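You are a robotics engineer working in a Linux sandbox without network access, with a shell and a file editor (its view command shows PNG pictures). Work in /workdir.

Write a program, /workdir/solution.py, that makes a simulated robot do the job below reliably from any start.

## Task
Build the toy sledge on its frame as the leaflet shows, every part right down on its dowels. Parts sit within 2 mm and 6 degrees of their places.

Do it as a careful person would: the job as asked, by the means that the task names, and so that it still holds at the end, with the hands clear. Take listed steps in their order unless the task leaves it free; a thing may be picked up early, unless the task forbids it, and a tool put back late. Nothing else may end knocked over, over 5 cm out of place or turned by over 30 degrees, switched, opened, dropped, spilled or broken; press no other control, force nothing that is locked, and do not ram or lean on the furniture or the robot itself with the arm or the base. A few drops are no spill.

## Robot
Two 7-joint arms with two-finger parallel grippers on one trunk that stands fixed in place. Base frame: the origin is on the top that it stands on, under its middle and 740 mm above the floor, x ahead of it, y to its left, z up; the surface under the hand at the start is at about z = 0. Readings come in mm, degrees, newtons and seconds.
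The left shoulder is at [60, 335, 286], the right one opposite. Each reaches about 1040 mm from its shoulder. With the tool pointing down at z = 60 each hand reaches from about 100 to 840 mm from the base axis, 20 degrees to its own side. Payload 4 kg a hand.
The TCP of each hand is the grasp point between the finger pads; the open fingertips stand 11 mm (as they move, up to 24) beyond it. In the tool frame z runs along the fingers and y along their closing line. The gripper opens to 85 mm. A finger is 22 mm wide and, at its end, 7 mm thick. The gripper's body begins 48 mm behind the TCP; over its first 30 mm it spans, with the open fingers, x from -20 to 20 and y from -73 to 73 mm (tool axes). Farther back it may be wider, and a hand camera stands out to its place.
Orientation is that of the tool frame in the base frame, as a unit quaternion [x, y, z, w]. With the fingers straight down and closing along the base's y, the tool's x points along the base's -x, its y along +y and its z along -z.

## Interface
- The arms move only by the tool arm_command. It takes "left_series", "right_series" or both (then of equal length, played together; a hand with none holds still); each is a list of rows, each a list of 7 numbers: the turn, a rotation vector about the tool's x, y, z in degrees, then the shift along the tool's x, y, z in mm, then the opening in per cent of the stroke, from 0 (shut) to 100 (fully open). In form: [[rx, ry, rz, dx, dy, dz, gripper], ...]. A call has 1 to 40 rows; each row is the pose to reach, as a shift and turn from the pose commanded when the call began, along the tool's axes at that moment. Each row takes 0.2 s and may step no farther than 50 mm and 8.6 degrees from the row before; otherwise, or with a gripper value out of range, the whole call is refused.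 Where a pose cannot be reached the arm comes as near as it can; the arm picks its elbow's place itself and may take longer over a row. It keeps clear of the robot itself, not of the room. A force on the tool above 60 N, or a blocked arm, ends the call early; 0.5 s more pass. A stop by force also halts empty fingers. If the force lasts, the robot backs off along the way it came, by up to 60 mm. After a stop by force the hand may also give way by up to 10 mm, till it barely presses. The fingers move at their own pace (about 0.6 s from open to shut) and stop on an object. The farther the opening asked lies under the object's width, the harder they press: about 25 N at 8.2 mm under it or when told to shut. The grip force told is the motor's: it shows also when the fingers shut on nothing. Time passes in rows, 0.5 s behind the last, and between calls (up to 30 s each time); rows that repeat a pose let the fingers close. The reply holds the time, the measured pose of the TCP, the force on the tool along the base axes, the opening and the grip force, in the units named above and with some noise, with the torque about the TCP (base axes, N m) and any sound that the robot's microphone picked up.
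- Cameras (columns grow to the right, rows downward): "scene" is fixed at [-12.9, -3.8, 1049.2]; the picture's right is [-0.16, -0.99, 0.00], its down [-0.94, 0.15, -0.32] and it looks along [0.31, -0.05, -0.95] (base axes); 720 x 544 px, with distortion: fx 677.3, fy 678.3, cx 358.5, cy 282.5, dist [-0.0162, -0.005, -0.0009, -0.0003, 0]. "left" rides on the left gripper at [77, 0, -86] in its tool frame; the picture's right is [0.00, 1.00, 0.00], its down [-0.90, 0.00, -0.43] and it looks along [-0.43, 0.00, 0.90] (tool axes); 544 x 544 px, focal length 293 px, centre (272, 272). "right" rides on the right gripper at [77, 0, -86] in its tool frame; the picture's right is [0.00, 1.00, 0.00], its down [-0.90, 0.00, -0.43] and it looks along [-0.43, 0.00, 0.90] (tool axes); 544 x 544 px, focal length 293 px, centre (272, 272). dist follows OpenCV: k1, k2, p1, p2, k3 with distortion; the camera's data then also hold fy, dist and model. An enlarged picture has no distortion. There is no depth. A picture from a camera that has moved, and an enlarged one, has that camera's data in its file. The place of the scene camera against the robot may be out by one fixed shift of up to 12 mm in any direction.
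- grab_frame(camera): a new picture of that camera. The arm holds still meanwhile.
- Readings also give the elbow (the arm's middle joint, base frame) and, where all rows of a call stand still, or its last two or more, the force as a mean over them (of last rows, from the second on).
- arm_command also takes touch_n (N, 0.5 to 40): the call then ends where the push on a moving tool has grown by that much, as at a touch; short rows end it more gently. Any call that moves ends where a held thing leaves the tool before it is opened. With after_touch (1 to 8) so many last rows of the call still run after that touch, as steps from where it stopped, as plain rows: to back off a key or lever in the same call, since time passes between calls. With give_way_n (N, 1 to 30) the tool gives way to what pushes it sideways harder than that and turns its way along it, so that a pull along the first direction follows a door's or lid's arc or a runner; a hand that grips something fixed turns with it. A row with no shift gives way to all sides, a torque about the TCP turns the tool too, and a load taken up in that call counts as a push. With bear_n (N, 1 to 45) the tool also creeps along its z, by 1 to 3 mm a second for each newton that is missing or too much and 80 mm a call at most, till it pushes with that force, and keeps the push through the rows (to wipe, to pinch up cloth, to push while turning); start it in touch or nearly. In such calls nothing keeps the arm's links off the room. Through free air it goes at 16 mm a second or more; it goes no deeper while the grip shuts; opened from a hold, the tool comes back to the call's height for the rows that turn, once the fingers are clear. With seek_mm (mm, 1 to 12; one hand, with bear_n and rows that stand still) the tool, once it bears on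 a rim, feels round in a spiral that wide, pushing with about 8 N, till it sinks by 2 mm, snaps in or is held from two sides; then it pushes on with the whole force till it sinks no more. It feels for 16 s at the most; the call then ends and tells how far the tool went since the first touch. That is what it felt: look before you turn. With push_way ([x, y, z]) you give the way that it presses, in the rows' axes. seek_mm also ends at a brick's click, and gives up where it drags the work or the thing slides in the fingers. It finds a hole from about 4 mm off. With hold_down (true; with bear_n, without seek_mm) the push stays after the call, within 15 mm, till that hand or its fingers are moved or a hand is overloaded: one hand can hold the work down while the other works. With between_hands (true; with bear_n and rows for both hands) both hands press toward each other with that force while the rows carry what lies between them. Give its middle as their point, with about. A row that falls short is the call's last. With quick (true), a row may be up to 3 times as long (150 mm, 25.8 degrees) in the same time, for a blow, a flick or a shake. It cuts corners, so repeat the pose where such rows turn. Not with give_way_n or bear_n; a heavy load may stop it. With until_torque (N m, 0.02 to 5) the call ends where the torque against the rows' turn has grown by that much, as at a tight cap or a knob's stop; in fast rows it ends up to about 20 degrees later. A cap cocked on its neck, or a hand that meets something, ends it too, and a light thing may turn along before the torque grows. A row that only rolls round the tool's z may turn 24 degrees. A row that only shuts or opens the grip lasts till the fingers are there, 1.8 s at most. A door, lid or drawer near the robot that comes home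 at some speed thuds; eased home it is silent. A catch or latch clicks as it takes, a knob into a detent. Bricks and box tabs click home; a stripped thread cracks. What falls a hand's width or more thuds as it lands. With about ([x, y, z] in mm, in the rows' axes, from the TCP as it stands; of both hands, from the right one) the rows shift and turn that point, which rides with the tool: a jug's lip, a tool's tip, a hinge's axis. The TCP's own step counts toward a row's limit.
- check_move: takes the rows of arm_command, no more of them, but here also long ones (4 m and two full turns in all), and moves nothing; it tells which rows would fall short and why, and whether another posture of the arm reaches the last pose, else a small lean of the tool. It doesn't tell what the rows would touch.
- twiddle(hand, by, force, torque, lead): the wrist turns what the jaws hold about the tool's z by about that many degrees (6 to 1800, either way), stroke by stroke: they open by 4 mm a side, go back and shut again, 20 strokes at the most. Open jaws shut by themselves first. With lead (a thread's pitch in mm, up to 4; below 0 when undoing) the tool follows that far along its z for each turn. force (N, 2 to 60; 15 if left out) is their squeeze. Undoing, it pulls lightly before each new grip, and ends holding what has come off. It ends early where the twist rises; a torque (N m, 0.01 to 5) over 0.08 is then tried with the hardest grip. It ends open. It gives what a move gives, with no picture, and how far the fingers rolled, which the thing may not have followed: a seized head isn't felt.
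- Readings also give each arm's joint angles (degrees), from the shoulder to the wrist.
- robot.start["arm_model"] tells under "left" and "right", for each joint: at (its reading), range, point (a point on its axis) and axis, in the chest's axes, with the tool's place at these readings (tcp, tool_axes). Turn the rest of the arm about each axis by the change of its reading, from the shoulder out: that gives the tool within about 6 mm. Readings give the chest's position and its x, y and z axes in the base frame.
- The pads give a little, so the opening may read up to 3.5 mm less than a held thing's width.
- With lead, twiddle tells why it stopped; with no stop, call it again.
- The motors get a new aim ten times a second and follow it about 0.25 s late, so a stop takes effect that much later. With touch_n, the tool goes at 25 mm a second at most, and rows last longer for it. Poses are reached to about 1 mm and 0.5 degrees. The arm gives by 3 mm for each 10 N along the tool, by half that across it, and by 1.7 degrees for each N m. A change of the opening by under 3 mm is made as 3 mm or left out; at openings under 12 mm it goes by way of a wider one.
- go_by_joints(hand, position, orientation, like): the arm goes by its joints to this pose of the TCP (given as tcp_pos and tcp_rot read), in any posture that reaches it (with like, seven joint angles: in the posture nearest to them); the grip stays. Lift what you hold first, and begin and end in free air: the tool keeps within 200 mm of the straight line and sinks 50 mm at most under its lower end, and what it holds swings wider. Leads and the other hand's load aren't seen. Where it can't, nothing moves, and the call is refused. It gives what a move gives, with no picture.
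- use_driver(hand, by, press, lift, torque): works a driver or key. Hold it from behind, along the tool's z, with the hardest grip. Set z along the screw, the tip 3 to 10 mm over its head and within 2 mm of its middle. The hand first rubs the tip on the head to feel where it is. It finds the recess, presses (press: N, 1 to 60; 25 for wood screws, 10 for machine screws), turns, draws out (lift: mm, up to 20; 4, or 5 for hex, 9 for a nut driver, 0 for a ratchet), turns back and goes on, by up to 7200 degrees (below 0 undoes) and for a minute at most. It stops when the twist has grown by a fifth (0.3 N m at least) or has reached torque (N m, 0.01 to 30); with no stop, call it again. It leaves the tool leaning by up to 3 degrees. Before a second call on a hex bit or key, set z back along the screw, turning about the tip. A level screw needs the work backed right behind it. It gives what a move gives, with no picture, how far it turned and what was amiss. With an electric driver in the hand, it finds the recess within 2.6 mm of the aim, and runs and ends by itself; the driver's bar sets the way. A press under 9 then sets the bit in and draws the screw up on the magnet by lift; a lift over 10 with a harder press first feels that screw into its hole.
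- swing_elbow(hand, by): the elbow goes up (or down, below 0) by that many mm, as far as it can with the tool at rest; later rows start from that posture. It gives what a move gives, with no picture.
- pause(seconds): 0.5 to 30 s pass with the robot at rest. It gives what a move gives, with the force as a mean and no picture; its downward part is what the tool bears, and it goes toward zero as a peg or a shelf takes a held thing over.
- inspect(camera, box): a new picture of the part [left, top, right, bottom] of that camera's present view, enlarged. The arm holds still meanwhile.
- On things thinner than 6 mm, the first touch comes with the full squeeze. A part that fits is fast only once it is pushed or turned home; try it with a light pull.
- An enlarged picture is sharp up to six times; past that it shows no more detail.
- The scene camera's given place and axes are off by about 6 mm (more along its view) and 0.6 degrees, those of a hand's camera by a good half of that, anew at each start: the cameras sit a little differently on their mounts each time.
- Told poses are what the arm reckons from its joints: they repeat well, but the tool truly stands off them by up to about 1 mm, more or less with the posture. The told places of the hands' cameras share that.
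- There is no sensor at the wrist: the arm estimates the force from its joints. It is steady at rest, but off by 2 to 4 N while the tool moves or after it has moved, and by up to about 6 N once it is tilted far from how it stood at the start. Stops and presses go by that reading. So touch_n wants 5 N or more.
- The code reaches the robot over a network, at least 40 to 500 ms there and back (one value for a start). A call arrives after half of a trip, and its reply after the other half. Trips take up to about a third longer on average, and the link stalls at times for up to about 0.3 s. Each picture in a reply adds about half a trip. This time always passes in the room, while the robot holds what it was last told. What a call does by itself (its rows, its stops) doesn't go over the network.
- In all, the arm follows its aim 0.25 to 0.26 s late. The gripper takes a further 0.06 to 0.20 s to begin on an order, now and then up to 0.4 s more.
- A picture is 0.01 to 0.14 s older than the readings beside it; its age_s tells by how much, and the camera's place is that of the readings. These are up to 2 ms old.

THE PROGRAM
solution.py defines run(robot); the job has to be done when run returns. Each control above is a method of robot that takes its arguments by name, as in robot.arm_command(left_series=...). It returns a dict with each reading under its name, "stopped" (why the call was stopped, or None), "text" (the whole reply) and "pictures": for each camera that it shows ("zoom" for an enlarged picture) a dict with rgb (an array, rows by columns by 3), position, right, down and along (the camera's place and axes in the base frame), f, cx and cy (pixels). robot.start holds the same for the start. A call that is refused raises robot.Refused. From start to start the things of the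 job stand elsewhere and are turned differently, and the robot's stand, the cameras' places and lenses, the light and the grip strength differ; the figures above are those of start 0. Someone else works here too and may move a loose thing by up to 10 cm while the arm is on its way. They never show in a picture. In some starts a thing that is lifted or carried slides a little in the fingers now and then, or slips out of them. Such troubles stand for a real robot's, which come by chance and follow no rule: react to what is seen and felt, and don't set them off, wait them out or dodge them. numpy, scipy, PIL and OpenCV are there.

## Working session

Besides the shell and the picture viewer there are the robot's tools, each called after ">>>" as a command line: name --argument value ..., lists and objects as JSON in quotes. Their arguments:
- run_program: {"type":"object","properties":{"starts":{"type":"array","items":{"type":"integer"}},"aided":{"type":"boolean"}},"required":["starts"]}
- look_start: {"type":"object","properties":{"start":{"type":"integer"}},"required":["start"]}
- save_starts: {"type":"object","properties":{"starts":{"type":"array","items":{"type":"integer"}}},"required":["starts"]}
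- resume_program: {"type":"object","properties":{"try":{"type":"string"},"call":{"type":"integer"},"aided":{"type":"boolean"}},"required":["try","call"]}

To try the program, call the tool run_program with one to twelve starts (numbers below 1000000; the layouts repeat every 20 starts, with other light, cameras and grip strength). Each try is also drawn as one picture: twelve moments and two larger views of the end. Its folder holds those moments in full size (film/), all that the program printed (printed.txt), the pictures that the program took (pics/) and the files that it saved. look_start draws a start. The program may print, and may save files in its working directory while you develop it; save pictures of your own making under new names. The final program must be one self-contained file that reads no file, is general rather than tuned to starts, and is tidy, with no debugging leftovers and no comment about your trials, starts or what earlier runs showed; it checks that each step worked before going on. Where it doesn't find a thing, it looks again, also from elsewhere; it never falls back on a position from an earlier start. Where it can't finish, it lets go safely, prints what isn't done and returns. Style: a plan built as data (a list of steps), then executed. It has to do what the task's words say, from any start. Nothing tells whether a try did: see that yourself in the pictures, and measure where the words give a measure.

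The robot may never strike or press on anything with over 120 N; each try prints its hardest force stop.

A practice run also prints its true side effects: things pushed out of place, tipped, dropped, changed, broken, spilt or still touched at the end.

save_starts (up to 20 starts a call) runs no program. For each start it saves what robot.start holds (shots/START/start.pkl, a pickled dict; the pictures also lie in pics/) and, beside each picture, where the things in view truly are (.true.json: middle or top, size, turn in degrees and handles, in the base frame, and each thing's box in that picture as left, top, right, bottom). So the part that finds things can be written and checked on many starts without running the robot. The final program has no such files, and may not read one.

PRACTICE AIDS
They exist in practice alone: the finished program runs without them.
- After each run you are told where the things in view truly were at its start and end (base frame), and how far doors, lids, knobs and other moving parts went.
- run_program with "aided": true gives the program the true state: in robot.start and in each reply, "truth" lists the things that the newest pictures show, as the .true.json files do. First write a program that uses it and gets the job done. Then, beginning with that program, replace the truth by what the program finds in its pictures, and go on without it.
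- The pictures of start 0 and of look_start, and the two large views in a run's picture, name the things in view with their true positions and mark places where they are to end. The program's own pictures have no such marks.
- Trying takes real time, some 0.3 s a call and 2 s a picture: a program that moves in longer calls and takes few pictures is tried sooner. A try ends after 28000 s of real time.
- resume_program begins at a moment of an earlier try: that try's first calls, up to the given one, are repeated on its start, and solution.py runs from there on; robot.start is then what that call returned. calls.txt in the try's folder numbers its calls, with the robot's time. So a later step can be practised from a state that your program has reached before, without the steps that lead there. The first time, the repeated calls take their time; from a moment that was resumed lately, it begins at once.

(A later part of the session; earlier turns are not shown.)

>>> run_program --starts '[11,12,15,16,18,20]' --aided true

```text
start 11: the program ran to its end; ended at 833 s after 383 calls; force stops 0; side effects: none; picture: runs/014_start11/film.png
truly, at the start (base frame, mm): deck slat middle [293.0, 347.0, 14.0], turned 97.0 degrees; deck slat middle [229.0, 286.0, 14.0], turned -90.0 degrees; deck slat middle [345.0, 286.0, 14.0], turned -90.0 degrees; turned post middle [224.0, -174.0, 39.0], turned -90.0 degrees; turned post middle [186.0, -217.0, 39.0], turned 180.0 degrees; turned post middle [127.0, -239.0, 30.0], turned 142.0 degrees; turned post middle [171.0, -393.0, 30.0], turned -159.0 degrees; side rail middle [306.0, -279.0, 14.0], turned -90.0 degrees; side rail middle [443.0, -289.0, 14.0], turned -178.0 degrees; back rest middle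 [470.0, 347.0, 30.0], turned 103.0 degrees; glitter knob middle [442.0, -376.0, 19.0], turned 129.0 degrees; glitter knob middle [318.0, -157.0, 19.0], turned -115.0 degrees; sledge leaflet middle [611.0, 60.0, 133.0], turned -89.0 degrees; sledge frame middle [364.0, 14.0, 45.0], turned -90.0 degrees; sledge kit board middle [314.0, 16.0, 9.0], turned -90.0 degrees
truly, at the end (base frame, mm): deck slat middle [363.0, 26.0, 62.0], turned 90.0 degrees; deck slat middle [400.0, 26.0, 62.0], turned -90.0 degrees; deck slat middle [328.0, 27.0, 62.0], turned -90.0 degrees; turned post middle [328.0, 82.0, 96.0], turned 120.0 degrees; turned post middle [328.0, -30.0, 96.0], turned -158.0 degrees; turned post middle [400.0, -30.0, 96.0], turned 175.0 degrees; side rail middle [328.0, 27.0, 112.0], turned -90.0 degrees; side rail middle [400.0, 26.0, 112.0], turned -90.0 degrees; back rest middle [364.0, 82.0, 137.0], turned 0.0 degrees; glitter knob middle [400.0, -29.0, 127.0], turned 144.0 degrees; glitter knob middle [328.0, -29.0, 127.0], turned -146.0 degrees; green t-shirt middle [333.0, 553.0, 32.0], its own corners (two of the hem, then the upper outer ends) [[329.0, 632.0, 1.0], [337.0, 560.0, 1.0], [235.0, 504.0, 1.0], [410.0, 608.0, 1.0]], the middle of its top edge [311.0, 469.0, 5.0], 20% lying open; red velvet cloth middle [298.0, -506.0, 20.0], its own corners [[365.0, -557.0, 2.0], [326.0, -465.0, 0.0], [299.0, -395.0, 0.0], [231.0, -496.0, 2.0]], 17% lying open
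fit the left slat: the left arm did not get where it was sent (stopped in row 4 (left hand): the held thing left the tool; the commanded pos
fit the back rest: the left arm did not get where it was sent (stopped in row 8 (left hand): the held thing left the tool; the commanded pos
The sledge is built.
sim 833 s, real 1538 s, 113 pictures

start 12: the program ran to its end; ended at 734 s after 340 calls; force stops 0; side effects: none; picture: runs/014_start12/film.png
truly, at the start (base frame, mm): deck slat middle [337.0, 236.0, 14.0], turned -90.0 degrees; deck slat middle [273.0, 256.0, 14.0], turned 83.0 degrees; deck slat middle [395.0, 236.0, 14.0], turned -90.0 degrees; turned post middle [208.0, -192.0, 39.0], turned -48.0 degrees; turned post middle [294.0, -369.0, 39.0], turned -4.0 degrees; turned post middle [201.0, -245.0, 39.0], turned 140.0 degrees; turned post middle [241.0, -310.0, 39.0], turned 20.0 degrees; side rail middle [318.0, -340.0, 14.0], turned 179.0 degrees; side rail middle [344.0, -255.0, 14.0], turned -30.0 degrees; back rest middle [483.0, 188.0, 30.0], turned -79.0 degrees; glitter knob middle [335.0, -399.0, 19.0], turned -32.0 degrees; glitter knob middle [526.0, -276.0, 19.0], turned -165.0 degrees; sledge frame middle [414.0, -36.0, 45.0], turned -90.0 degrees; sledge kit board middle [364.0, -34.0, 9.0], turned -90.0 degrees; sledge leaflet middle [661.0, 77.0, 133.0], turned -91.0 degrees
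truly, at the end (base frame, mm): deck slat middle [415.0, -23.0, 62.0], turned -90.0 degrees; deck slat middle [379.0, -23.0, 62.0], turned 90.0 degrees; deck slat middle [450.0, -23.0, 62.0], turned -90.0 degrees; turned post middle [379.0, 33.0, 96.0], turned -107.0 degrees; turned post middle [451.0, 33.0, 96.0], turned -20.0 degrees; turned post middle [379.0, -79.0, 96.0], turned -146.0 degrees; turned post middle [451.0, -79.0, 96.0], turned -24.0 degrees; side rail middle [379.0, -23.0, 112.0], turned -90.0 degrees; side rail middle [451.0, -23.0, 112.0], turned -90.0 degrees; back rest middle [415.0, 33.0, 137.0], turned 180.0 degrees; glitter knob middle [378.0, -80.0, 127.0], turned 43.0 degrees; glitter knob middle [450.0, -78.0, 127.0], turned -150.0 degrees; green t-shirt middle [383.0, 503.0, 32.0], its own corners (two of the hem, then the upper outer ends) [[378.0, 582.0, 1.0], [387.0, 510.0, 1.0], [285.0, 454.0, 1.0], [460.0, 558.0, 1.0]], the middle of its top edge [361.0, 419.0, 5.0], 20% lying open; red velvet cloth middle [348.0, -556.0, 20.0], its own corners [[416.0, -607.0, 2.0], [376.0, -515.0, 0.0], [349.0, -445.0, 0.0], [281.0, -546.0, 2.0]], 17% lying open
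The sledge is built.
sim 734 s, real 1297 s, 101 pictures

start 15: the program ran to its end; ended at 812 s after 347 calls; force stops 0; side effects: none; picture: runs/014_start15/film.png
truly, at the start (base frame, mm): deck slat middle [287.0, 286.0, 14.0], turned -90.0 degrees; deck slat middle [218.0, 204.0, 14.0], turned -93.0 degrees; deck slat middle [362.0, 318.0, 14.0], turned -84.0 degrees; turned post middle [218.0, -137.0, 39.0], turned 81.0 degrees; turned post middle [178.0, -216.0, 39.0], turned 110.0 degrees; turned post middle [169.0, -268.0, 39.0], turned 123.0 degrees; turned post middle [114.0, -196.0, 30.0], turned -155.0 degrees; side rail middle [320.0, -152.0, 14.0], turned 177.0 degrees; side rail middle [361.0, -266.0, 14.0], turned -102.0 degrees; back rest middle [460.0, 365.0, 30.0], turned -169.0 degrees; glitter knob middle [274.0, -277.0, 19.0], turned 97.0 degrees; glitter knob middle [465.0, -252.0, 19.0], turned 57.0 degrees; sledge frame middle [364.0, 14.0, 45.0], turned -90.0 degrees; sledge leaflet middle [607.0, -51.0, 133.0], turned -88.0 degrees; sledge kit board middle [314.0, 16.0, 9.0], turned -90.0 degrees; green t-shirt middle [333.0, 553.0, 32.0], its own corners (two of the hem, then the upper outer ends) [[329.0, 632.0, 1.0], [337.0, 560.0, 1.0], [235.0, 504.0, 1.0], [410.0, 608.0, 1.0]], the middle of its top edge [311.0, 469.0, 5.0], 20% lying open
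truly, at the end (base frame, mm): deck slat middle [365.0, 27.0, 62.0], turned -90.0 degrees; deck slat middle [329.0, 27.0, 62.0], turned -90.0 degrees; deck slat middle [401.0, 27.0, 62.0], turned -90.0 degrees; turned post middle [401.0, 83.0, 96.0], turned 20.0 degrees; turned post middle [329.0, 83.0, 96.0], turned 66.0 degrees; turned post middle [401.0, -29.0, 96.0], turned 48.0 degrees; turned post middle [329.0, -29.0, 96.0], turned -102.0 degrees; side rail middle [329.0, 27.0, 112.0], turned -90.0 degrees; side rail middle [401.0, 27.0, 112.0], turned -90.0 degrees; back rest middle [364.0, 83.0, 137.0], turned 180.0 degrees; glitter knob middle [329.0, -28.0, 127.0], turned 36.0 degrees; glitter knob middle [401.0, -29.0, 127.0], turned 73.0 degrees; green t-shirt middle [333.0, 553.0, 32.0], its own corners (two of the hem, then the upper outer ends) [[329.0, 632.0, 1.0], [337.0, 560.0, 1.0], [235.0, 504.0, 1.0], [410.0, 608.0, 1.0]], the middle of its top edge [311.0, 469.0, 5.0], 20% lying open; red velvet cloth middle [298.0, -506.0, 20.0], its own corners [[365.0, -557.0, 2.0], [326.0, -465.0, 0.0], [299.0, -395.0, 0.0], [231.0, -496.0, 2.0]], 17% lying open
The sledge is built.
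sim 812 s, real 1410 s, 99 pictures

start 16: the program ran to its end; ended at 1078 s after 392 calls; force stops 0; side effects: none; picture: runs/014_start16/film.png
truly, at the start (base frame, mm): deck slat middle [287.0, 286.0, 14.0], turned -90.0 degrees; deck slat middle [145.0, 214.0, 12.0], turned -83.0 degrees; deck slat middle [345.0, 286.0, 14.0], turned -90.0 degrees; turned post middle [131.0, -177.0, 30.0], turned 70.0 degrees; turned post middle [53.0, -239.0, 30.0], turned 61.0 degrees; turned post middle [92.0, -216.0, 30.0], turned -31.0 degrees; side rail middle [277.0, -308.0, 14.0], turned -139.0 degrees; side rail middle [374.0, -246.0, 14.0], turned 75.0 degrees; back rest middle [413.0, 345.0, 30.0], turned -67.0 degrees; glitter knob middle [280.0, -124.0, 19.0], turned 109.0 degrees; glitter knob middle [454.0, -339.0, 19.0], turned -161.0 degrees; sledge frame middle [364.0, 14.0, 45.0], turned -90.0 degrees; sledge kit board middle [314.0, 16.0, 9.0], turned -90.0 degrees; sledge leaflet middle [612.0, 50.0, 133.0], turned -90.0 degrees; green t-shirt middle [333.0, 553.0, 32.0], its own corners (two of the hem, then the upper outer ends) [[329.0, 632.0, 1.0], [337.0, 560.0, 1.0], [235.0, 504.0, 1.0], [410.0, 608.0, 1.0]], the middle of its top edge [311.0, 469.0, 5.0], 20% lying open
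truly, at the end (base frame, mm): deck slat middle [365.0, 26.0, 62.0], turned -90.0 degrees; deck slat middle [329.0, 26.0, 62.0], turned 90.0 degrees; deck slat middle [401.0, 26.0, 62.0], turned -90.0 degrees; turned post middle [329.0, 82.0, 96.0], turned 9.0 degrees; turned post middle [329.0, -30.0, 96.0], turned 72.0 degrees; turned post middle [401.0, -30.0, 96.0], turned -14.0 degrees; turned post middle [401.0, 82.0, 96.0], turned -121.0 degrees; side rail middle [329.0, 26.0, 112.0], turned -90.0 degrees; side rail middle [401.0, 26.0, 112.0], turned 90.0 degrees; back rest middle [365.0, 82.0, 137.0], turned -180.0 degrees; glitter knob middle [329.0, -30.0, 127.0], turned 80.0 degrees; glitter knob middle [401.0, -30.0, 127.0], turned -146.0 degrees; green t-shirt middle [333.0, 553.0, 32.0], its own corners (two of the hem, then the upper outer ends) [[329.0, 632.0, 1.0], [337.0, 560.0, 1.0], [235.0, 504.0, 1.0], [410.0, 608.0, 1.0]], the middle of its top edge [311.0, 469.0, 5.0], 20% lying open; red velvet cloth middle [298.0, -506.0, 20.0], its own corners [[365.0, -557.0, 2.0], [326.0, -465.0, 0.0], [299.0, -395.0, 0.0], [231.0, -496.0, 2.0]], 17% lying open
fit the right slat: the right arm found no clear way
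fit the right slat: the right arm found no clear way
fit the right slat: the right arm found no clear way
fit the right slat: the right arm found no clear way
fit the right slat: the right arm found no clear way
The sledge is built.
sim 1078 s, real 1816 s, 110 pictures

start 18: the program ran to its end; ended at 801 s after 336 calls; force stops 0; side effects: none; picture: runs/014_start18/film.png
truly, at the start (base frame, mm): deck slat middle [337.0, 236.0, 14.0], turned -90.0 degrees; deck slat middle [274.0, 274.0, 14.0], turned 89.0 degrees; deck slat middle [395.0, 236.0, 14.0], turned -90.0 degrees; turned post middle [281.0, -183.0, 39.0], turned -139.0 degrees; turned post middle [241.0, -291.0, 39.0], turned -89.0 degrees; turned post middle [242.0, -343.0, 39.0], turned -96.0 degrees; turned post middle [155.0, -259.0, 30.0], turned 160.0 degrees; side rail middle [504.0, -376.0, 14.0], turned -171.0 degrees; side rail middle [353.0, -359.0, 14.0], turned 117.0 degrees; back rest middle [466.0, 258.0, 30.0], turned -130.0 degrees; glitter knob middle [521.0, -306.0, 19.0], turned 60.0 degrees; glitter knob middle [335.0, -168.0, 19.0], turned 88.0 degrees; sledge frame middle [414.0, -36.0, 45.0], turned -90.0 degrees; sledge kit board middle [364.0, -34.0, 9.0], turned -90.0 degrees; sledge leaflet middle [657.0, -19.0, 133.0], turned -92.0 degrees; green t-shirt middle [383.0, 503.0, 32.0], its own corners (two of the hem, then the upper outer ends) [[379.0, 582.0, 1.0], [387.0, 510.0, 1.0], [285.0, 454.0, 1.0], [460.0, 558.0, 1.0]], the middle of its top edge [361.0, 419.0, 5.0], 20% lying open
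truly, at the end (base frame, mm): deck slat middle [415.0, -24.0, 62.0], turned -90.0 degrees; deck slat middle [379.0, -24.0, 62.0], turned 90.0 degrees; deck slat middle [451.0, -24.0, 62.0], turned -90.0 degrees; turned post middle [450.0, 32.0, 96.0], turned -63.0 degrees; turned post middle [378.0, 32.0, 96.0], turned 1.0 degrees; turned post middle [451.0, -79.0, 96.0], turned -126.0 degrees; turned post middle [379.0, -80.0, 96.0], turned 99.0 degrees; side rail middle [451.0, -23.0, 112.0], turned -90.0 degrees; side rail middle [378.0, -24.0, 112.0], turned 90.0 degrees; back rest middle [414.0, 32.0, 137.0], turned -180.0 degrees; glitter knob middle [451.0, -80.0, 127.0], turned 60.0 degrees; glitter knob middle [379.0, -80.0, 127.0], turned -2.0 degrees; green t-shirt middle [383.0, 503.0, 32.0], its own corners (two of the hem, then the upper outer ends) [[379.0, 582.0, 1.0], [387.0, 510.0, 1.0], [285.0, 454.0, 1.0], [460.0, 558.0, 1.0]], the middle of its top edge [361.0, 419.0, 5.0], 20% lying open; red velvet cloth middle [348.0, -556.0, 20.0], its own corners [[415.0, -607.0, 2.0], [376.0, -515.0, 0.0], [349.0, -445.0, 0.0], [281.0, -546.0, 2.0]], 17% lying open
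The sledge is built.
sim 800 s, real 1435 s, 97 pictures

start 20: the program ran to its end; ended at 671 s after 332 calls; force stops 0; side effects: none; picture: runs/014_start20/film.png
truly, at the start (base frame, mm): deck slat middle [337.0, 236.0, 14.0], turned -90.0 degrees; deck slat middle [279.0, 236.0, 14.0], turned -90.0 degrees; deck slat middle [422.0, 233.0, 14.0], turned -84.0 degrees; turned post middle [206.0, -238.0, 39.0], turned -18.0 degrees; turned post middle [306.0, -307.0, 39.0], turned 6.0 degrees; turned post middle [204.0, -406.0, 39.0], turned 139.0 degrees; turned post middle [293.0, -273.0, 39.0], turned 59.0 degrees; side rail middle [521.0, -294.0, 14.0], turned 78.0 degrees; side rail middle [382.0, -354.0, 14.0], turned 95.0 degrees; back rest middle [489.0, 201.0, 30.0], turned -54.0 degrees; glitter knob middle [333.0, -378.0, 19.0], turned 146.0 degrees; glitter knob middle [427.0, -327.0, 19.0], turned -172.0 degrees; sledge frame middle [414.0, -36.0, 45.0], turned -90.0 degrees; sledge kit board middle [364.0, -34.0, 9.0], turned -90.0 degrees; sledge leaflet middle [663.0, -51.0, 133.0], turned -89.0 degrees; red velvet cloth middle [348.0, -556.0, 20.0], its own corners [[416.0, -607.0, 2.0], [376.0, -515.0, 0.0], [349.0, -445.0, 0.0], [281.0, -546.0, 2.0]], 17% lying open
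truly, at the end (base frame, mm): deck slat middle [415.0, -23.0, 62.0], turned -90.0 degrees; deck slat middle [379.0, -23.0, 62.0], turned -90.0 degrees; deck slat middle [451.0, -23.0, 62.0], turned -90.0 degrees; turned post middle [451.0, -79.0, 96.0], turned 52.0 degrees; turned post middle [451.0, 33.0, 96.0], turned -24.0 degrees; turned post middle [379.0, -79.0, 96.0], turned 109.0 degrees; turned post middle [379.0, 33.0, 96.0], turned 29.0 degrees; side rail middle [451.0, -23.0, 112.0], turned 90.0 degrees; side rail middle [379.0, -23.0, 112.0], turned 90.0 degrees; back rest middle [414.0, 33.0, 137.0], turned 0.0 degrees; glitter knob middle [379.0, -79.0, 127.0], turned 103.0 degrees; glitter knob middle [451.0, -79.0, 127.0], turned -169.0 degrees; green t-shirt middle [383.0, 503.0, 32.0], its own corners (two of the hem, then the upper outer ends) [[378.0, 582.0, 1.0], [387.0, 510.0, 1.0], [285.0, 454.0, 1.0], [460.0, 558.0, 1.0]], the middle of its top edge [361.0, 419.0, 5.0], 20% lying open; red velvet cloth middle [348.0, -556.0, 20.0], its own corners [[416.0, -607.0, 2.0], [376.0, -515.0, 0.0], [349.0, -445.0, 0.0], [281.0, -546.0, 2.0]], 17% lying open
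The sledge is built.
sim 671 s, real 1250 s, 97 pictures
```

```bash
cd /workdir; grep -n "PRINT\|^.\{12\} way\|SETBACK\|pinpoint" runs/014_start16/dev.txt | cut -c1-220 | head -70
```

```text
100: 111.9 c37   pinpoint True post [ 131.9 -401.7   30. ] tilt 0
102: 111.9 c37   way white slat [286.  286.   13.5] left final cost 6.4 88/-14 > 90/-14 open 38 32 grip [ 4.5   0.   21.81]
120: 132.9 c45   pinpoint True white slat [285.8 286.3  13.5] tilt 0
121: 132.9 c45   way white slat [285.8 286.3  13.5] left final cost 5.9 90/-14 > 90/-14 open 38 32 grip [ 0.    0.   24.31]
175: 162.5 c63   way red slat [344.  286.   13.5] left final cost 6.1 88/0 > 90/0 open 38 27 grip [ 0.    0.   24.31]
187: 172.3 c67   pinpoint True red slat [343.9 286.2  13.5] tilt 0
188: 172.3 c67   way red slat [343.9 286.2  13.5] left final cost 5.7 90/0 > 90/0 open 38 27 grip [ 0.    0.   24.31]
273: 214.5 c89   pinpoint True red slat [143.8 213.9  12.7] tilt 22
274: 214.5 c89   way red slat [143.8 213.9  12.7] right final cost 13.6 98/0 > 89/-3 open 38 27 grip [ 0.    0.   24.31]
291: 265.2 c96   pinpoint True red slat [143.9 213.7  12.9] tilt 22
292: 265.2 c96   way red slat [143.9 213.7  12.9] right final cost 12.4 98/0 > -90/-3 open 38 27 grip [-13.98   0.    25.14]
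302: 299.0 c100 PRINT fit the right slat: the right arm found no clear way
307: 316.1 c101 set_down SETBACK the right arm found no clear way
308: 316.1 c101 recover SETBACK the right arm found no clear way
309: 316.1 c101 PRINT fit the right slat: the right arm found no clear way
314: 326.6 c102 set_down SETBACK the right arm found no clear way
315: 326.6 c102 recover SETBACK the right arm found no clear way
316: 326.6 c102 PRINT fit the right slat: the right arm found no clear way
321: 337.9 c103 set_down SETBACK the right arm found no clear way
322: 337.9 c103 recover SETBACK the right arm found no clear way
323: 337.9 c103 PRINT fit the right slat: the right arm found no clear way
328: 348.8 c104 set_down SETBACK the right arm found no clear way
329: 348.8 c104 recover SETBACK the right arm found no clear way
330: 348.8 c104 PRINT fit the right slat: the right arm found no clear way
402: 421.5 c127  pinpoint False post [  30.  -286.     7.3] tilt 91
428: 457.7 c133  pinpoint False post [  30.  -374.     7.3] tilt 91
442: 498.8 c137  pinpoint True post [ 132.  -401.9   30. ] tilt 0
444: 498.8 c137  way red slat [258.  280.   13.5] right final cost 9.1 36/0 > -90/0 open 38 27 grip [ 0.    0.   24.31]
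459: 526.1 c143  pinpoint True red slat [253.8 276.8  13.5] tilt 0
460: 526.1 c143  way red slat [253.8 276.8  13.5] right final cost 8.0 37/0 > -90/0 open 38 27 grip [ 0.   -0.   24.31]
514: 570.8 c161  way post [  94. -216.   30.] right final cost 5.8 29/29 > -60/30 open 32.4 26.4 grip [-13.5    0.    38.85]
529: 589.7 c167  pinpoint True post [  91.1 -215.7   30. ] tilt 0
530: 589.7 c167  way post [  91.1 -215.7   30. ] right final cost 6.6 29/29 > -60/30 open 32.4 26.4 grip [-13.5    0.    42.35]
586: 627.1 c186  way post [ 130. -178.   30.] right final cost 4.6 29/29 > -30/30 open 32.4 26.4 grip [-13.5    0.    38.85]
598: 640.4 c190  pinpoint True post [ 130.1 -176.7   30. ] tilt 0
599: 640.4 c190  way post [ 130.1 -176.7   30. ] right final cost 4.0 29/29 > -30/30 open 32.4 26.4 grip [-13.5   -0.    38.85]
653: 674.0 c208  way post [  54. -240.   30.] right final cost 7.0 29/39 > -45/40 open 32.4 26.4 grip [-17.36   0.    36.15]
665: 686.0 c212  pinpoint True post [  51.7 -239.5   30. ] tilt 0
666: 686.0 c212  way post [  51.7 -239.5   30. ] right final cost 8.2 29/39 > -45/40 open 32.4 26.4 grip [-17.36   0.    39.65]
720: 722.1 c230  way post [ 132.  -401.9   30. ] right final cost 8.2 -14/39 > 143/39 open 32.4 26.4 grip [-17.36   0.    36.15]
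735: 741.4 c236  pinpoint True post [ 131.9 -401.6   30. ] tilt 0
736: 741.4 c236  way post [ 131.9 -401.6   30. ] right final cost 6.6 -14/39 > 143/39 open 32.4 26.4 grip [-17.36   0.    36.15]
790: 778.8 c254  way side rail [ 374.  -246.    13.5] right final cost 1.6 75/0 > 89/0 open 33 27 grip [ 0.    0.   21.96]
802: 786.8 c258  pinpoint True side rail [ 372.7 -246.1   13.5] tilt 0
803: 786.8 c258  way side rail [ 372.7 -246.1   13.5] right final cost 1.2 75/0 > 89/0 open 33 27 grip [ 0.   -0.   21.96]
857: 817.2 c276  way side rail [ 276.  -308.    13.5] right final cost 5.3 -140/-14 > -90/-15 open 33 27 grip [ 4.5   0.   21.96]
869: 826.6 c280  pinpoint True side rail [ 275.5 -307.8   13.5] tilt 0
870: 826.6 c280  way side rail [ 275.5 -307.8   13.5] right final cost 4.9 -139/-14 > -90/-15 open 33 27 grip [ 4.5   0.   21.96]
924: 859.6 c298  way back rest [412.  344.   29.4] left final cost 1.4 110/0 > 0/0 open 33 27 grip [ 0.    0.   21.96]
940: 879.6 c305  pinpoint True back rest [411.8 345.3  29.5] tilt 0
941: 879.6 c305  way back rest [411.8 345.3  29.5] left final cost 1.2 112/0 > 0/0 open 33 27 grip [ 0.    0.   21.96]
1021: 936.0 c333  pinpoint True knob [ 452.8 -338.8   18.7] tilt 0
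1042: 960.9 c340  pinpoint True knob [ 279.  -124.    18.7] tilt 0
1043: 960.9 c340  way knob [ 452.8 -338.8   18.7] right final cost 0.8 74/14 > 90/15 open 40.0 34.0 grip [ 0.    0.   18.71]
1059: 975.9 c344  pinpoint True knob [ 452.9 -338.9   18.7] tilt 0
1060: 975.9 c344  way knob [ 452.9 -338.9   18.7] right final cost 0.5 74/14 > 90/15 open 40.0 34.0 grip [ 0.    0.   18.71]
1134:1028.5 c369  pinpoint True knob [ 278.8 -123.9   18.7] tilt 0
1135:1028.5 c369  way knob [ 278.8 -123.9   18.7] right final cost 2.6 149/14 > 104/15 open 40.0 34.0 grip [-0.    0.   18.71]
1151:1040.9 c373  pinpoint True knob [ 278.8 -124.    18.7] tilt 0
1152:1040.9 c373  way knob [ 278.8 -124.    18.7] right final cost 3.9 135/14 > 104/15 open 34.0 34.0 grip [ 0.   -0.   18.71]
1207:1077.6 c392 PRINT The sledge is built.
1208:1077.6 c392 PRINT sim 1078 s, real 1816 s, 110 pictures
```

View /workdir/runs/014_start11/film.png

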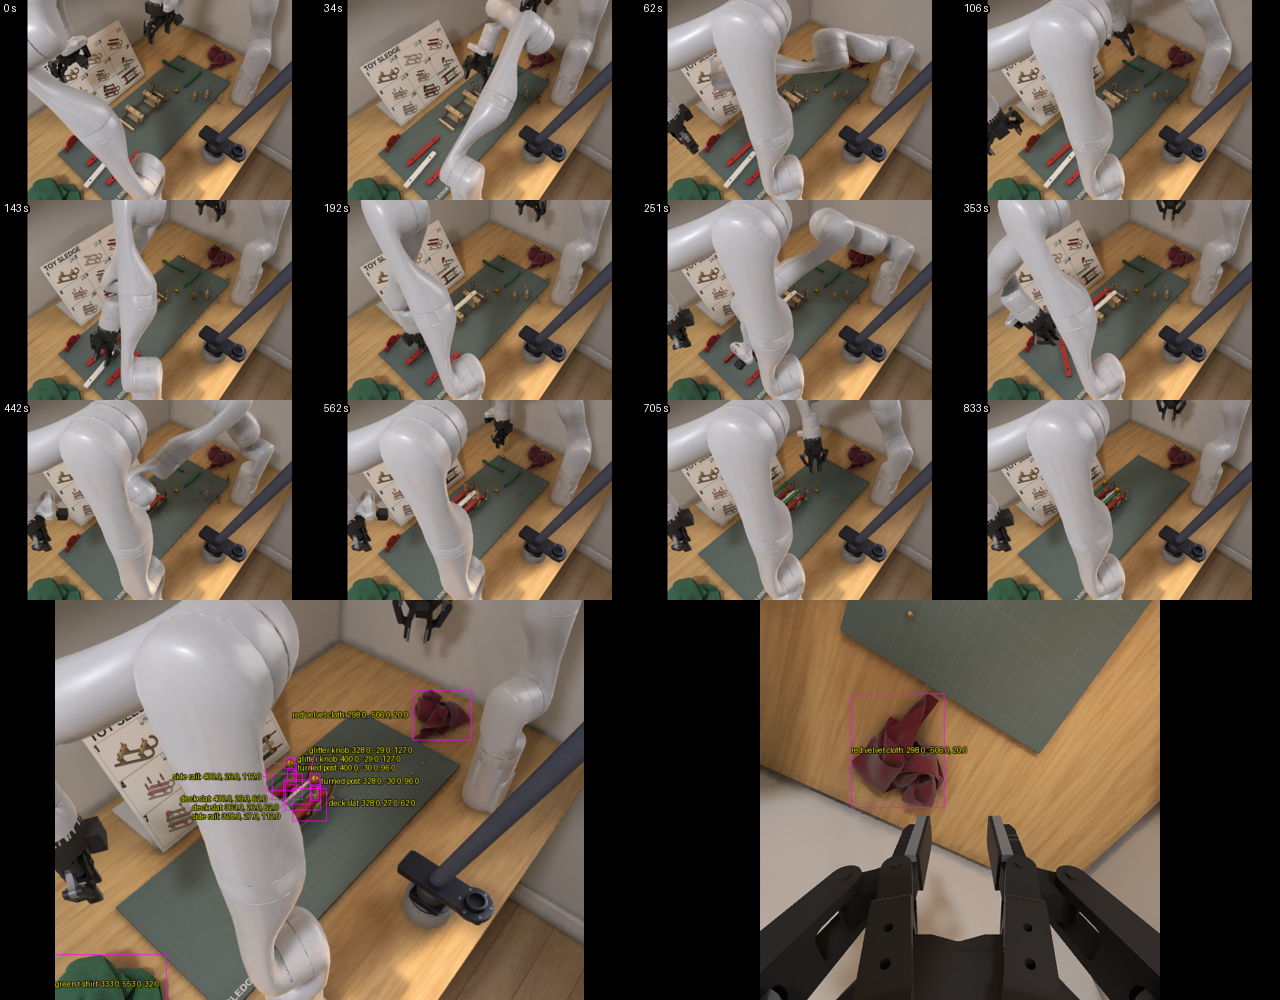

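```bash
cd /workdir; sed -n 272,345p runs/014_start16/dev.txt | cut -c1-200; cat src/f_kin.py
```

```text
 214.5 c89    colour share 1.00
 214.5 c89   pinpoint True red slat [143.8 213.9  12.7] tilt 22
 214.5 c89   way red slat [143.8 213.9  12.7] right final cost 13.6 98/0 > 89/-3 open 38 27 grip [ 0.    0.   24.31]
 248.1 c90      arm l 11  [361.5 440.4 269.9] F [ 1.3 -2.7  0.7] M [0.31 0.12 0.01] w 26.8 0.0  
 248.1 c90        miss [-0.23 -0.23  0.08  0.1   0.23  0.49]
 250.1 c91      arm r 1  [ 361.3 -440.   269.4] F [ 0.2  0.7 -1.2] M [ 0.04  0.01 -0.03] w 38.5 0.1  
 250.1 c91        miss [-0.03 -0.24 -0.02  0.05 -0.05  0.27]
 262.5 c92      go_ r 0  [ 68.2 202.  118.6] F [ 1.5 -0.5 -1.5] M [ 0.43 -0.05 -0.03] w 38.5 0.0  
 263.5 c93      arm r 1  [ 68.4 202.  118.6] F [ 1.3 -0.4 -1.4] M [ 0.42 -0.08 -0.04] w 38.5 0.1  
 263.5 c93        miss [ 0.13 -0.11 -0.16  0.06  0.17  0.21]
 263.5 c94    look 29 r f=587
 265.2 c95      arm r 2  [130.8 210.7  83.9] F [-0.1  0.1 -1.4] M [ 0.11 -0.08 -0.05] w 38.5 0.0  
 265.2 c95        miss [-0.19  0.43  0.15  0.35 -0.65 -1.28]
 265.2 c96    look 30 r f=491
 265.2 c96    likeliest red slat [29, 30] 0.42 (array([144.5, 213.3,   4.5]), 0)
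 265.2 c96    measure r85 [29, 30] q=0.96 seen=722 merit=797 [-0.12  0.26 -0.36  0.02 -0.16  0.14]
 265.2 c96    measure r85 [29, 30] q=0.96 seen=713 merit=684 [ -0.22 -21.11  -0.61  -0.6    0.49   8.08]
 265.2 c96    measure r85 [29, 30] q=0.45 seen=737 merit=335 [-0.43 -0.1   0.12 -0.06  0.06  2.06]
 265.2 c96    colour share 1.00
 265.2 c96   pinpoint True red slat [143.9 213.7  12.9] tilt 22
 265.2 c96   way red slat [143.9 213.7  12.9] right final cost 12.4 98/0 > -90/-3 open 38 27 grip [-13.98   0.    25.14]
 265.2 c96  TAKE red slat
 293.9 c97      arm r 2  [125.8 195.7  68.7] F [ 0.6  2.1 -1.3] M [ 0.03 -0.09 -0.11] w 38.5 0.1  
 293.9 c97        miss [-0.06 -0.08  0.09  0.74 -0.65  0.29]
 296.4 c98      arm r 8 {'touch_n': 8.0} [137.8 198.   35.7] F [-0.4  0.8 -1.4] M [-0.07 -0.18 -0.03] w 38.5 0.0  
 296.4 c98        miss [ 0.01 -0.17  0.19 -0.09 -0.25 -0.2 ]
 297.7 c99      arm r 1  [137.7 198.1  36.2] F [-0.2  0.9 -0.8] M [-0.09 -0.16 -0.03] w 20.0 27.2  
 297.7 c99        miss [ 0.01 -0.17  0.19 -0.19 -0.15  0.3 ]
 299.0 c100     arm r 2  [137.1 198.3  47.6] F [-1.6  1.1 -2.4] M [ 0.06 -0.43 -0.28] w 20.0 27.8  
 299.0 c100       miss [-0.09 -0.08  0.25 -0.79  0.05 -0.3 ]
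 299.0 c100 PRINT fit the right slat: the right arm found no clear way
 299.0 c100 RECOVER
 316.1 c101     arm r 6 {'touch_n': 8.0} [137.6 199.   78.3] F [-0.4  0.6 -3.1] M [ 0.17 -0.26 -0.26] w 20.0 27.6  
 316.1 c101       miss [-0.07 -0.08  0.19 -0.07  0.73  0.49]
 316.1 c101 SET_DOWN red slat
 316.1 c101 set_down SETBACK the right arm found no clear way
 316.1 c101 recover SETBACK the right arm found no clear way
 316.1 c101 PRINT fit the right slat: the right arm found no clear way
 316.1 c101 RECOVER
 326.6 c102     arm r 6 {'touch_n': 8.0} [137.3 198.5 107.7] F [-0.1  1.2 -2.4] M [ 0.08 -0.21 -0.23] w 20.0 28.3  
 326.6 c102       miss [-0.07 -0.08  0.19 -0.37  0.23 -0.11]
 326.6 c102 SET_DOWN red slat
 326.6 c102 set_down SETBACK the right arm found no clear way
 326.6 c102 recover SETBACK the right arm found no clear way
 326.6 c102 PRINT fit the right slat: the right arm found no clear way
 326.6 c102 RECOVER
 337.9 c103     arm r 7 {'touch_n': 8.0} [136.9 198.8 137.6] F [ 0.2  1.2 -3.7] M [-0.09 -0.12 -0.17] w 20.0 28.5  
 337.9 c103       miss [-0.07 -0.08  0.19 -0.77  0.53 -0.21]
 337.9 c103 SET_DOWN red slat
 337.9 c103 set_down SETBACK the right arm found no clear way
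 337.9 c103 recover SETBACK the right arm found no clear way
 337.9 c103 PRINT fit the right slat: the right arm found no clear way
 337.9 c103 RECOVER
 348.8 c104     arm r 6 {'touch_n': 8.0} [137.5 198.5 168.3] F [ 0.3  0.7 -3.9] M [ 0.01 -0.22 -0.24] w 20.0 27.6  
 348.8 c104       miss [ 0.02 -0.01  0.13 -0.17  0.23  0.49]
 348.8 c104 SET_DOWN red slat
 348.8 c104 set_down SETBACK the right arm found no clear way
 348.8 c104 recover SETBACK the right arm found no clear way
 348.8 c104 PRINT fit the right slat: the right arm found no clear way
 348.8 c104 RECOVER
 359.0 c105     arm r 6 {'touch_n': 8.0} [137.8 198.8 198.6] F [-1.1  0.9 -3.1] M [ 0.06 -0.5  -0.26] w 20.0 27.8  
 359.0 c105       miss [ 0.02 -0.01  0.13  0.13  0.53  0.79]
 359.0 c105 SET_DOWN red slat
 365.0 c106     arm r 17  [242.1 266.5  57.9] F [ 0.7 -0.5 -1.2] M [ 0.23 -0.03 -0.11] w 20.0 27.8  
 365.0 c106       miss [ 0.03  0.02  0.43 -0.32  0.29  0.1 ]
 365.0 c107   look 31 r f=472
 365.0 c107   measure r85 [31] q=0.89 seen=300 merit=263 [-0.09 -0.04 -0.11 -0.04 -0.07 -0.45]
 365.0 c107   measure r85 [31] q=0.90 seen=301 merit=264 [-0.25 -0.21 -0.11 -0.01 -0.07 -0.51]
 367.0 c108     arm r 1  [242.6 266.2  47.1] F [-0.3 -0.4 -0.3] M [ 0.07 -0.13 -0.04] w 20.0 27.8  
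 367.0 c108       miss [-0.05 -0.01 -0.15  0.11 -0.02  0.86]
 369.2 c109     arm r 7 {'touch_n': 8.0} [242.3 267.   38.5] F [ 0.4 -1.1  3.2] M [0.1  0.06 0.06] w 20.0 28.0  
 369.2 c109       miss [-0.09  0.1  -0.15 -0.19  0.78  2.26]
 369.2 c109 RELEASE red slat
 370.4 c110     arm r 1  [242.4 266.6  36.3] F [ 0.8  0.5 -0.8] M [-0.02  0.08  0.02] w 31.9 0.0  

# ----------------------------------------------------------------------------------------------
# Arm kinematics, many poses at a time
# ----------------------------------------------------------------------------------------------

class Kinematics:
    """An arm's forward and inverse kinematics, for postures with the elbow up."""

    MARGINS = np.array([12, 12, 12, 4, 15, 8, 12])  # kept from the joints' ends

    def __init__(self, model, chest):
        self.at = np.array(model["at"], float)
        self.low, self.high = np.array(model["range"], float).T
        self.axes = unit(model["axis"])
        self.points = np.array(model["point"]) + chest
        axes = Rotation.from_matrix(np.array(model["tool_axes"]).T).as_matrix()
        self.tool = pose_of(np.array(model["tcp"]) + chest, axes)
        self.base = self.points[0] * [1, 1, 0]
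        self.crosses = np.array([np.cross(axis, -np.eye(3)) for axis in self.axes])

    def forward(self, joints):
        """For rows of joint angles: the tool's poses, and the joints' points and axes."""
        change = np.radians(np.atleast_2d(joints) - self.at)
        rotation = np.tile(np.eye(3), (len(change), 1, 1))
        shift = np.zeros((len(change), 3))
        points, axes = [], []
        for point, axis, cross, angle in zip(self.points, self.axes, self.crosses, change.T[..., None, None]):
            points.append(rotation @ point + shift)
            axes.append(rotation @ axis)
            rotation = rotation @ (np.eye(3) + np.sin(angle) * cross + (1 - np.cos(angle)) * cross @ cross)
            shift = points[-1] - rotation @ point
        poses = np.tile(np.eye(4), (len(change), 1, 1))
        poses[:, :3, :3] = rotation @ self.tool[:3, :3]
        poses[:, :3, 3] = rotation @ self.tool[:3, 3] + shift
        return poses, np.stack(points, axis=1), np.stack(axes, axis=1)

    def follow(self, targets, joints, weights=np.ones(7), rounds=12):
        """The joint angles near the given ones that reach the targets, and which of them do."""
        joints = np.array(joints, float)
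        for _ in range(rounds):
            poses, points, axes = self.forward(joints)
            spins = Rotation.from_matrix(targets[:, :3, :3] @ poses[:, :3, :3].transpose(0, 2, 1)).as_rotvec()
            errors = np.c_[spins * 200, targets[:, :3, 3] - poses[:, :3, 3]]
            if np.abs(errors).max() < 0.1:
                break
            columns = np.concatenate([axes * 200, np.cross(axes, poses[:, None, :3, 3] - points)], axis=2)
            weighted = columns * weights[:, None]
            normal = columns.transpose(0, 2, 1) @ weighted + 16 * np.eye(6)
            steps = np.degrees((weighted @ np.linalg.solve(normal, errors[..., None]))[..., 0])
            joints += steps / np.maximum(1, np.abs(steps).max(axis=1, keepdims=True) / 25)
        return joints, np.abs(errors).max(axis=1) < 1.0

    def within_range(self, joints, share=1.0):
        margins = share * self.MARGINS
        return ((joints > self.low + margins) & (joints < self.high - margins)).all(axis=-1)

    def effort(self, start, ends):
        """The cost of going from one posture to each of some others, and of working in these."""
        spare = np.minimum(ends - self.low, self.high - ends) - self.MARGINS
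        return np.abs(ends - start).max(axis=1) / 120 + 2 * np.clip(1 - spare / 20, 0, 1).sum(axis=1) + np.abs(ends[:, 2]) / 30

    def solve(self, targets, swivel=0.0):
        """Joint angles for the targets with the third joint at the swivel, and which are good."""
        targets = np.array(targets).reshape(-1, 4, 4)
        seeds = np.tile([0.0, 25.0, swivel, 100.0, 0.0, 55.0, 0.0], (len(targets), 1))
        wrist_length = np.linalg.norm(self.tool[:3, 3] - self.points[5])
        wrists = targets[:, :3, 3] - wrist_length * targets[:, :3, 2]
        for _ in range(10):
            _, points, axes = self.forward(seeds)
            errors = wrists - points[:, 5]
            columns = np.cross(axes, points[:, 5:6] - points)[:, [0, 1, 3]]
            normal = columns.transpose(0, 2, 1) @ columns + 400 * np.eye(3)
            steps = np.degrees((columns @ np.linalg.solve(normal, errors[..., None]))[..., 0])
            seeds[:, [0, 1, 3]] += np.clip(steps, -30, 30)
        for joint, column in ((4, 2), (5, 2), (6, 0)):
            poses, _, axes = self.forward(seeds)
            axis, have, want = axes[:, joint], poses[:, :3, column], targets[:, :3, column]
            along = (axis * have).sum(axis=1) * (axis * want).sum(axis=1)
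            sine = (axis * np.cross(have, want)).sum(axis=1)
            seeds[:, joint] += np.degrees(np.arctan2(sine, (have * want).sum(axis=1) - along))
        joints, reached = self.follow(targets, seeds, np.array([1, 1, 0, 1, 1, 1, 1.0]))
        joints = (joints + 180) % 360 - 180
        return joints, reached & self.within_range(joints)
```

```bash
cd /workdir; cat t11.py dev.py; grep -n "^9[5-9]\|^10[0-6]" runs/014_start16/calls.txt | cut -c1-200
```

```text
import dev,sys; dev.into(globals()); exec(open('truth.py').read())
def place(x,y,z,yaw=0): return pose_of((x,y,z),turn(Z,yaw))
STEPS=[(WHITE_SLAT,place(0,0,4.5),9),(RED_SLAT,place(0,36,4.5),20),(RED_SLAT,place(0,-36,4.5),20)]+[(POST,place(x,y,9),11) for x,y in((-56,36),(-56,-36),(56,36),(56,-36))]+[(RAIL,place(0,y,55.5),18) for y in(36,-36)]+[(BACK_REST,place(-56,0,64.5,90),9)]+[(KNOB,place(56,y,68.5),9) for y in(36,-36)]
def desc(T):
    lean=angle_between(T[:3,2],-Z); return '%d/%d'%(heading(-T[:3,0]) if lean<80 else heading(-T[:3,2]),lean*np.sign(T[2,0]))
for s in map(int,sys.argv[1:]):
    w,st=true_world(s); r=Fake(st); arms=[Arm(r,n,w) for n in('left','right')]; arms[0].other,arms[1].other=arms[1],arms[0]
    out=[]; t00=time.time()
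    for kind,pl,eng in STEPS:
      for tries in range(3):
        best=choose_way(arms,[p for p in w.loose if p.kind is kind],pl,eng+HOVER)
        if not best: out.append(kind.name[:2]+':NONE'); break
        way=best; part=way.part; arm=way.arm; note=''
        try:
            arm.other.park()
            arm.travel(way.ready,way.opening,[way.grasp]); arm.move(way.grasp,way.hold.width); arm.load=way; arm.move(shifted(way.grasp,30*Z))
            T=way.goal@inverse(way.grip); arm.travel(shifted(T,(eng+HOVER)*Z),then=[T]); arm.move(T,way.release); arm.load=None
            part.pose=way.goal
            if way.final: part.place=inverse(w.frame)@way.goal
            arm.move(T@pose_of((0,0,-APPROACH)))
        except Setback as e: note='!'+str(e)[-22:]; arm.load=None; part.pose=way.goal; part.place=pl; T=way.goal@inverse(way.grip)
        if note or way.cost>7 or not way.final: out.append('%s%s:%s%.0f %s>%s%s'%(kind.name[:2],'' if way.final else '(relay)',arm.name[0],way.cost,desc(way.grasp),desc(T),note))
        if part.place is not None: break
    print(s,' | '.join(out),'rows',r.rows,'gbj',r.gbj,'%.0fs'%(time.time()-t00),flush=True)
import glob, pickle, sys, os
os.environ["OPENBLAS_NUM_THREADS"]=os.environ["OMP_NUM_THREADS"]="1"
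import cv2; cv2.setNumThreads(1)
import numpy as np
np.set_printoptions(precision=2,suppress=True,linewidth=200)
def load(upto='z'):
    return ''.join(open(f).read() for f in sorted(glob.glob('/workdir/src/*.py')) if f.split('/')[-1][0]<=upto)
EXTRA='''
def told(p): return pose_of(p['position'], Rotation.from_matrix(np.c_[p['right'],p['down'],p['along']]).as_matrix())
def draw(view, items, blockers=(), up=1):
    im=np.ascontiguousarray(view.rgb[:,:,::-1]).copy()
    if up!=1: im=cv2.resize(im,None,fx=up,fy=up,interpolation=cv2.INTER_CUBIC)
    for shape,pose in items:
        e=view.edges_of(shape,pose,blockers)
        if not len(e[0]): continue
        m=EdgeMatches(shape,pose,view,e,1.0)
        r,w=m.residuals(pose,0.35)
        for p,rr,ww,o in zip(m.pixels,r,w,m.outline):
            ok=ww>0 and abs(rr)<max(0.35,1/m.scale)
            c=(0,255,0) if ok else ((255,0,255) if o else (255,160,0))
            cv2.circle(im,tuple(np.round(((p+0.5)*up-0.5)*16).astype(int)),12,c,-1,cv2.LINE_AA,4)
    return im
def sheet(ims,path,cols=3,size=None):
    ims=[cv2.resize(i,(size,size)) if size else i for i in ims]
    ims=ims+[ims[0]*0]*(-len(ims)%cols)
    cv2.imwrite(path,np.vstack([np.hstack(ims[i:i+cols]) for i in range(0,len(ims),cols)]))
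'''
def into(g,upto='z'):
    g.setdefault('__name__','__main__')
    exec(compile(load(upto)+EXTRA,'src','exec'),g)
EXTRA+='''
import pickle,time
def survey_log(s,run='007'):
    d=pickle.load(open(f'/workdir/runs/{run}_start{s}/log.pkl','rb')); return d['log'],d['truth']
def log_view(e,corr=np.eye(4)):
    v=View(e['pic'],e['told']@corr,hand_shape(round(e['opening'])).at(e['tool'])[:-1]); v.told,v.tool=e['told'],e['tool']; v.tag=e['tag']; v.arm=e['hand']; return v
'''
EXTRA+='''
KINDS={k.name:k for k in (WHITE_SLAT,RED_SLAT,RAIL,BACK_REST,POST,KNOB)}
def logged(run,n):
    d=pickle.load(open(f'/workdir/runs/{run}/v{n:03d}.pkl','rb'))
    v=View(d['pic'],d['camera'],hand_shape(round(d['opening'])).at(d['hand_pose'])[:-1]); v.d=d; v.tool=d['tool']; v.n=n
    w=World(); w.frame,w.board,w.leaflet=d['frame'],d['board'],d['leaflet']; w.parts=[Part(KINDS[k],p,pl) for k,p,pl in d['parts']]; v.world=w; v.held=None
    if d['load']: v.held=w.parts[d['load'][0]]; v.grip=d['load'][1]; v.held.pose=v.tool@v.grip
    return v
def dstep(a,b):
    s=step_between(a,b); return np.r_[np.degrees(s[:3]),s[3:]].round(2)
def overlay(v,up=2):
    w=v.world; held=[v.held] if v.held else []
    a=draw(v,[(w.sledge(held),w.frame)],RUNNERS.at(w.frame)+[x for h in held for x in h.kind.shape.at(h.pose)],up)
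    if v.held:
        v2=View(dict(rgb=a[:,:,::-1],f=v.focal*up,cx=(v.middle[0]+.5)*up,cy=(v.middle[1]+.5)*up),v.camera,v.hand)
        m=EdgeMatches(v.held.kind.shape,v.held.pose,v2,v2.edges_of(v.held.kind.shape,v.held.pose,[]),1.0)
        for p in m.pixels: cv2.circle(a,tuple(np.round(p*16).astype(int)),14,(0,255,255),-1,cv2.LINE_AA,4)
    return a
'''
95:95 265.2 s arm_command
96:96 265.5 s inspect
97:97 293.9 s arm_command
98:98 296.4 s arm_command
99:99 297.7 s arm_command
100:100 299.0 s arm_command
101:101 316.1 s arm_command
102:102 326.6 s arm_command
103:103 337.9 s arm_command
104:104 348.8 s arm_command
105:105 359.0 s arm_command
106:106 365.0 s arm_command
```

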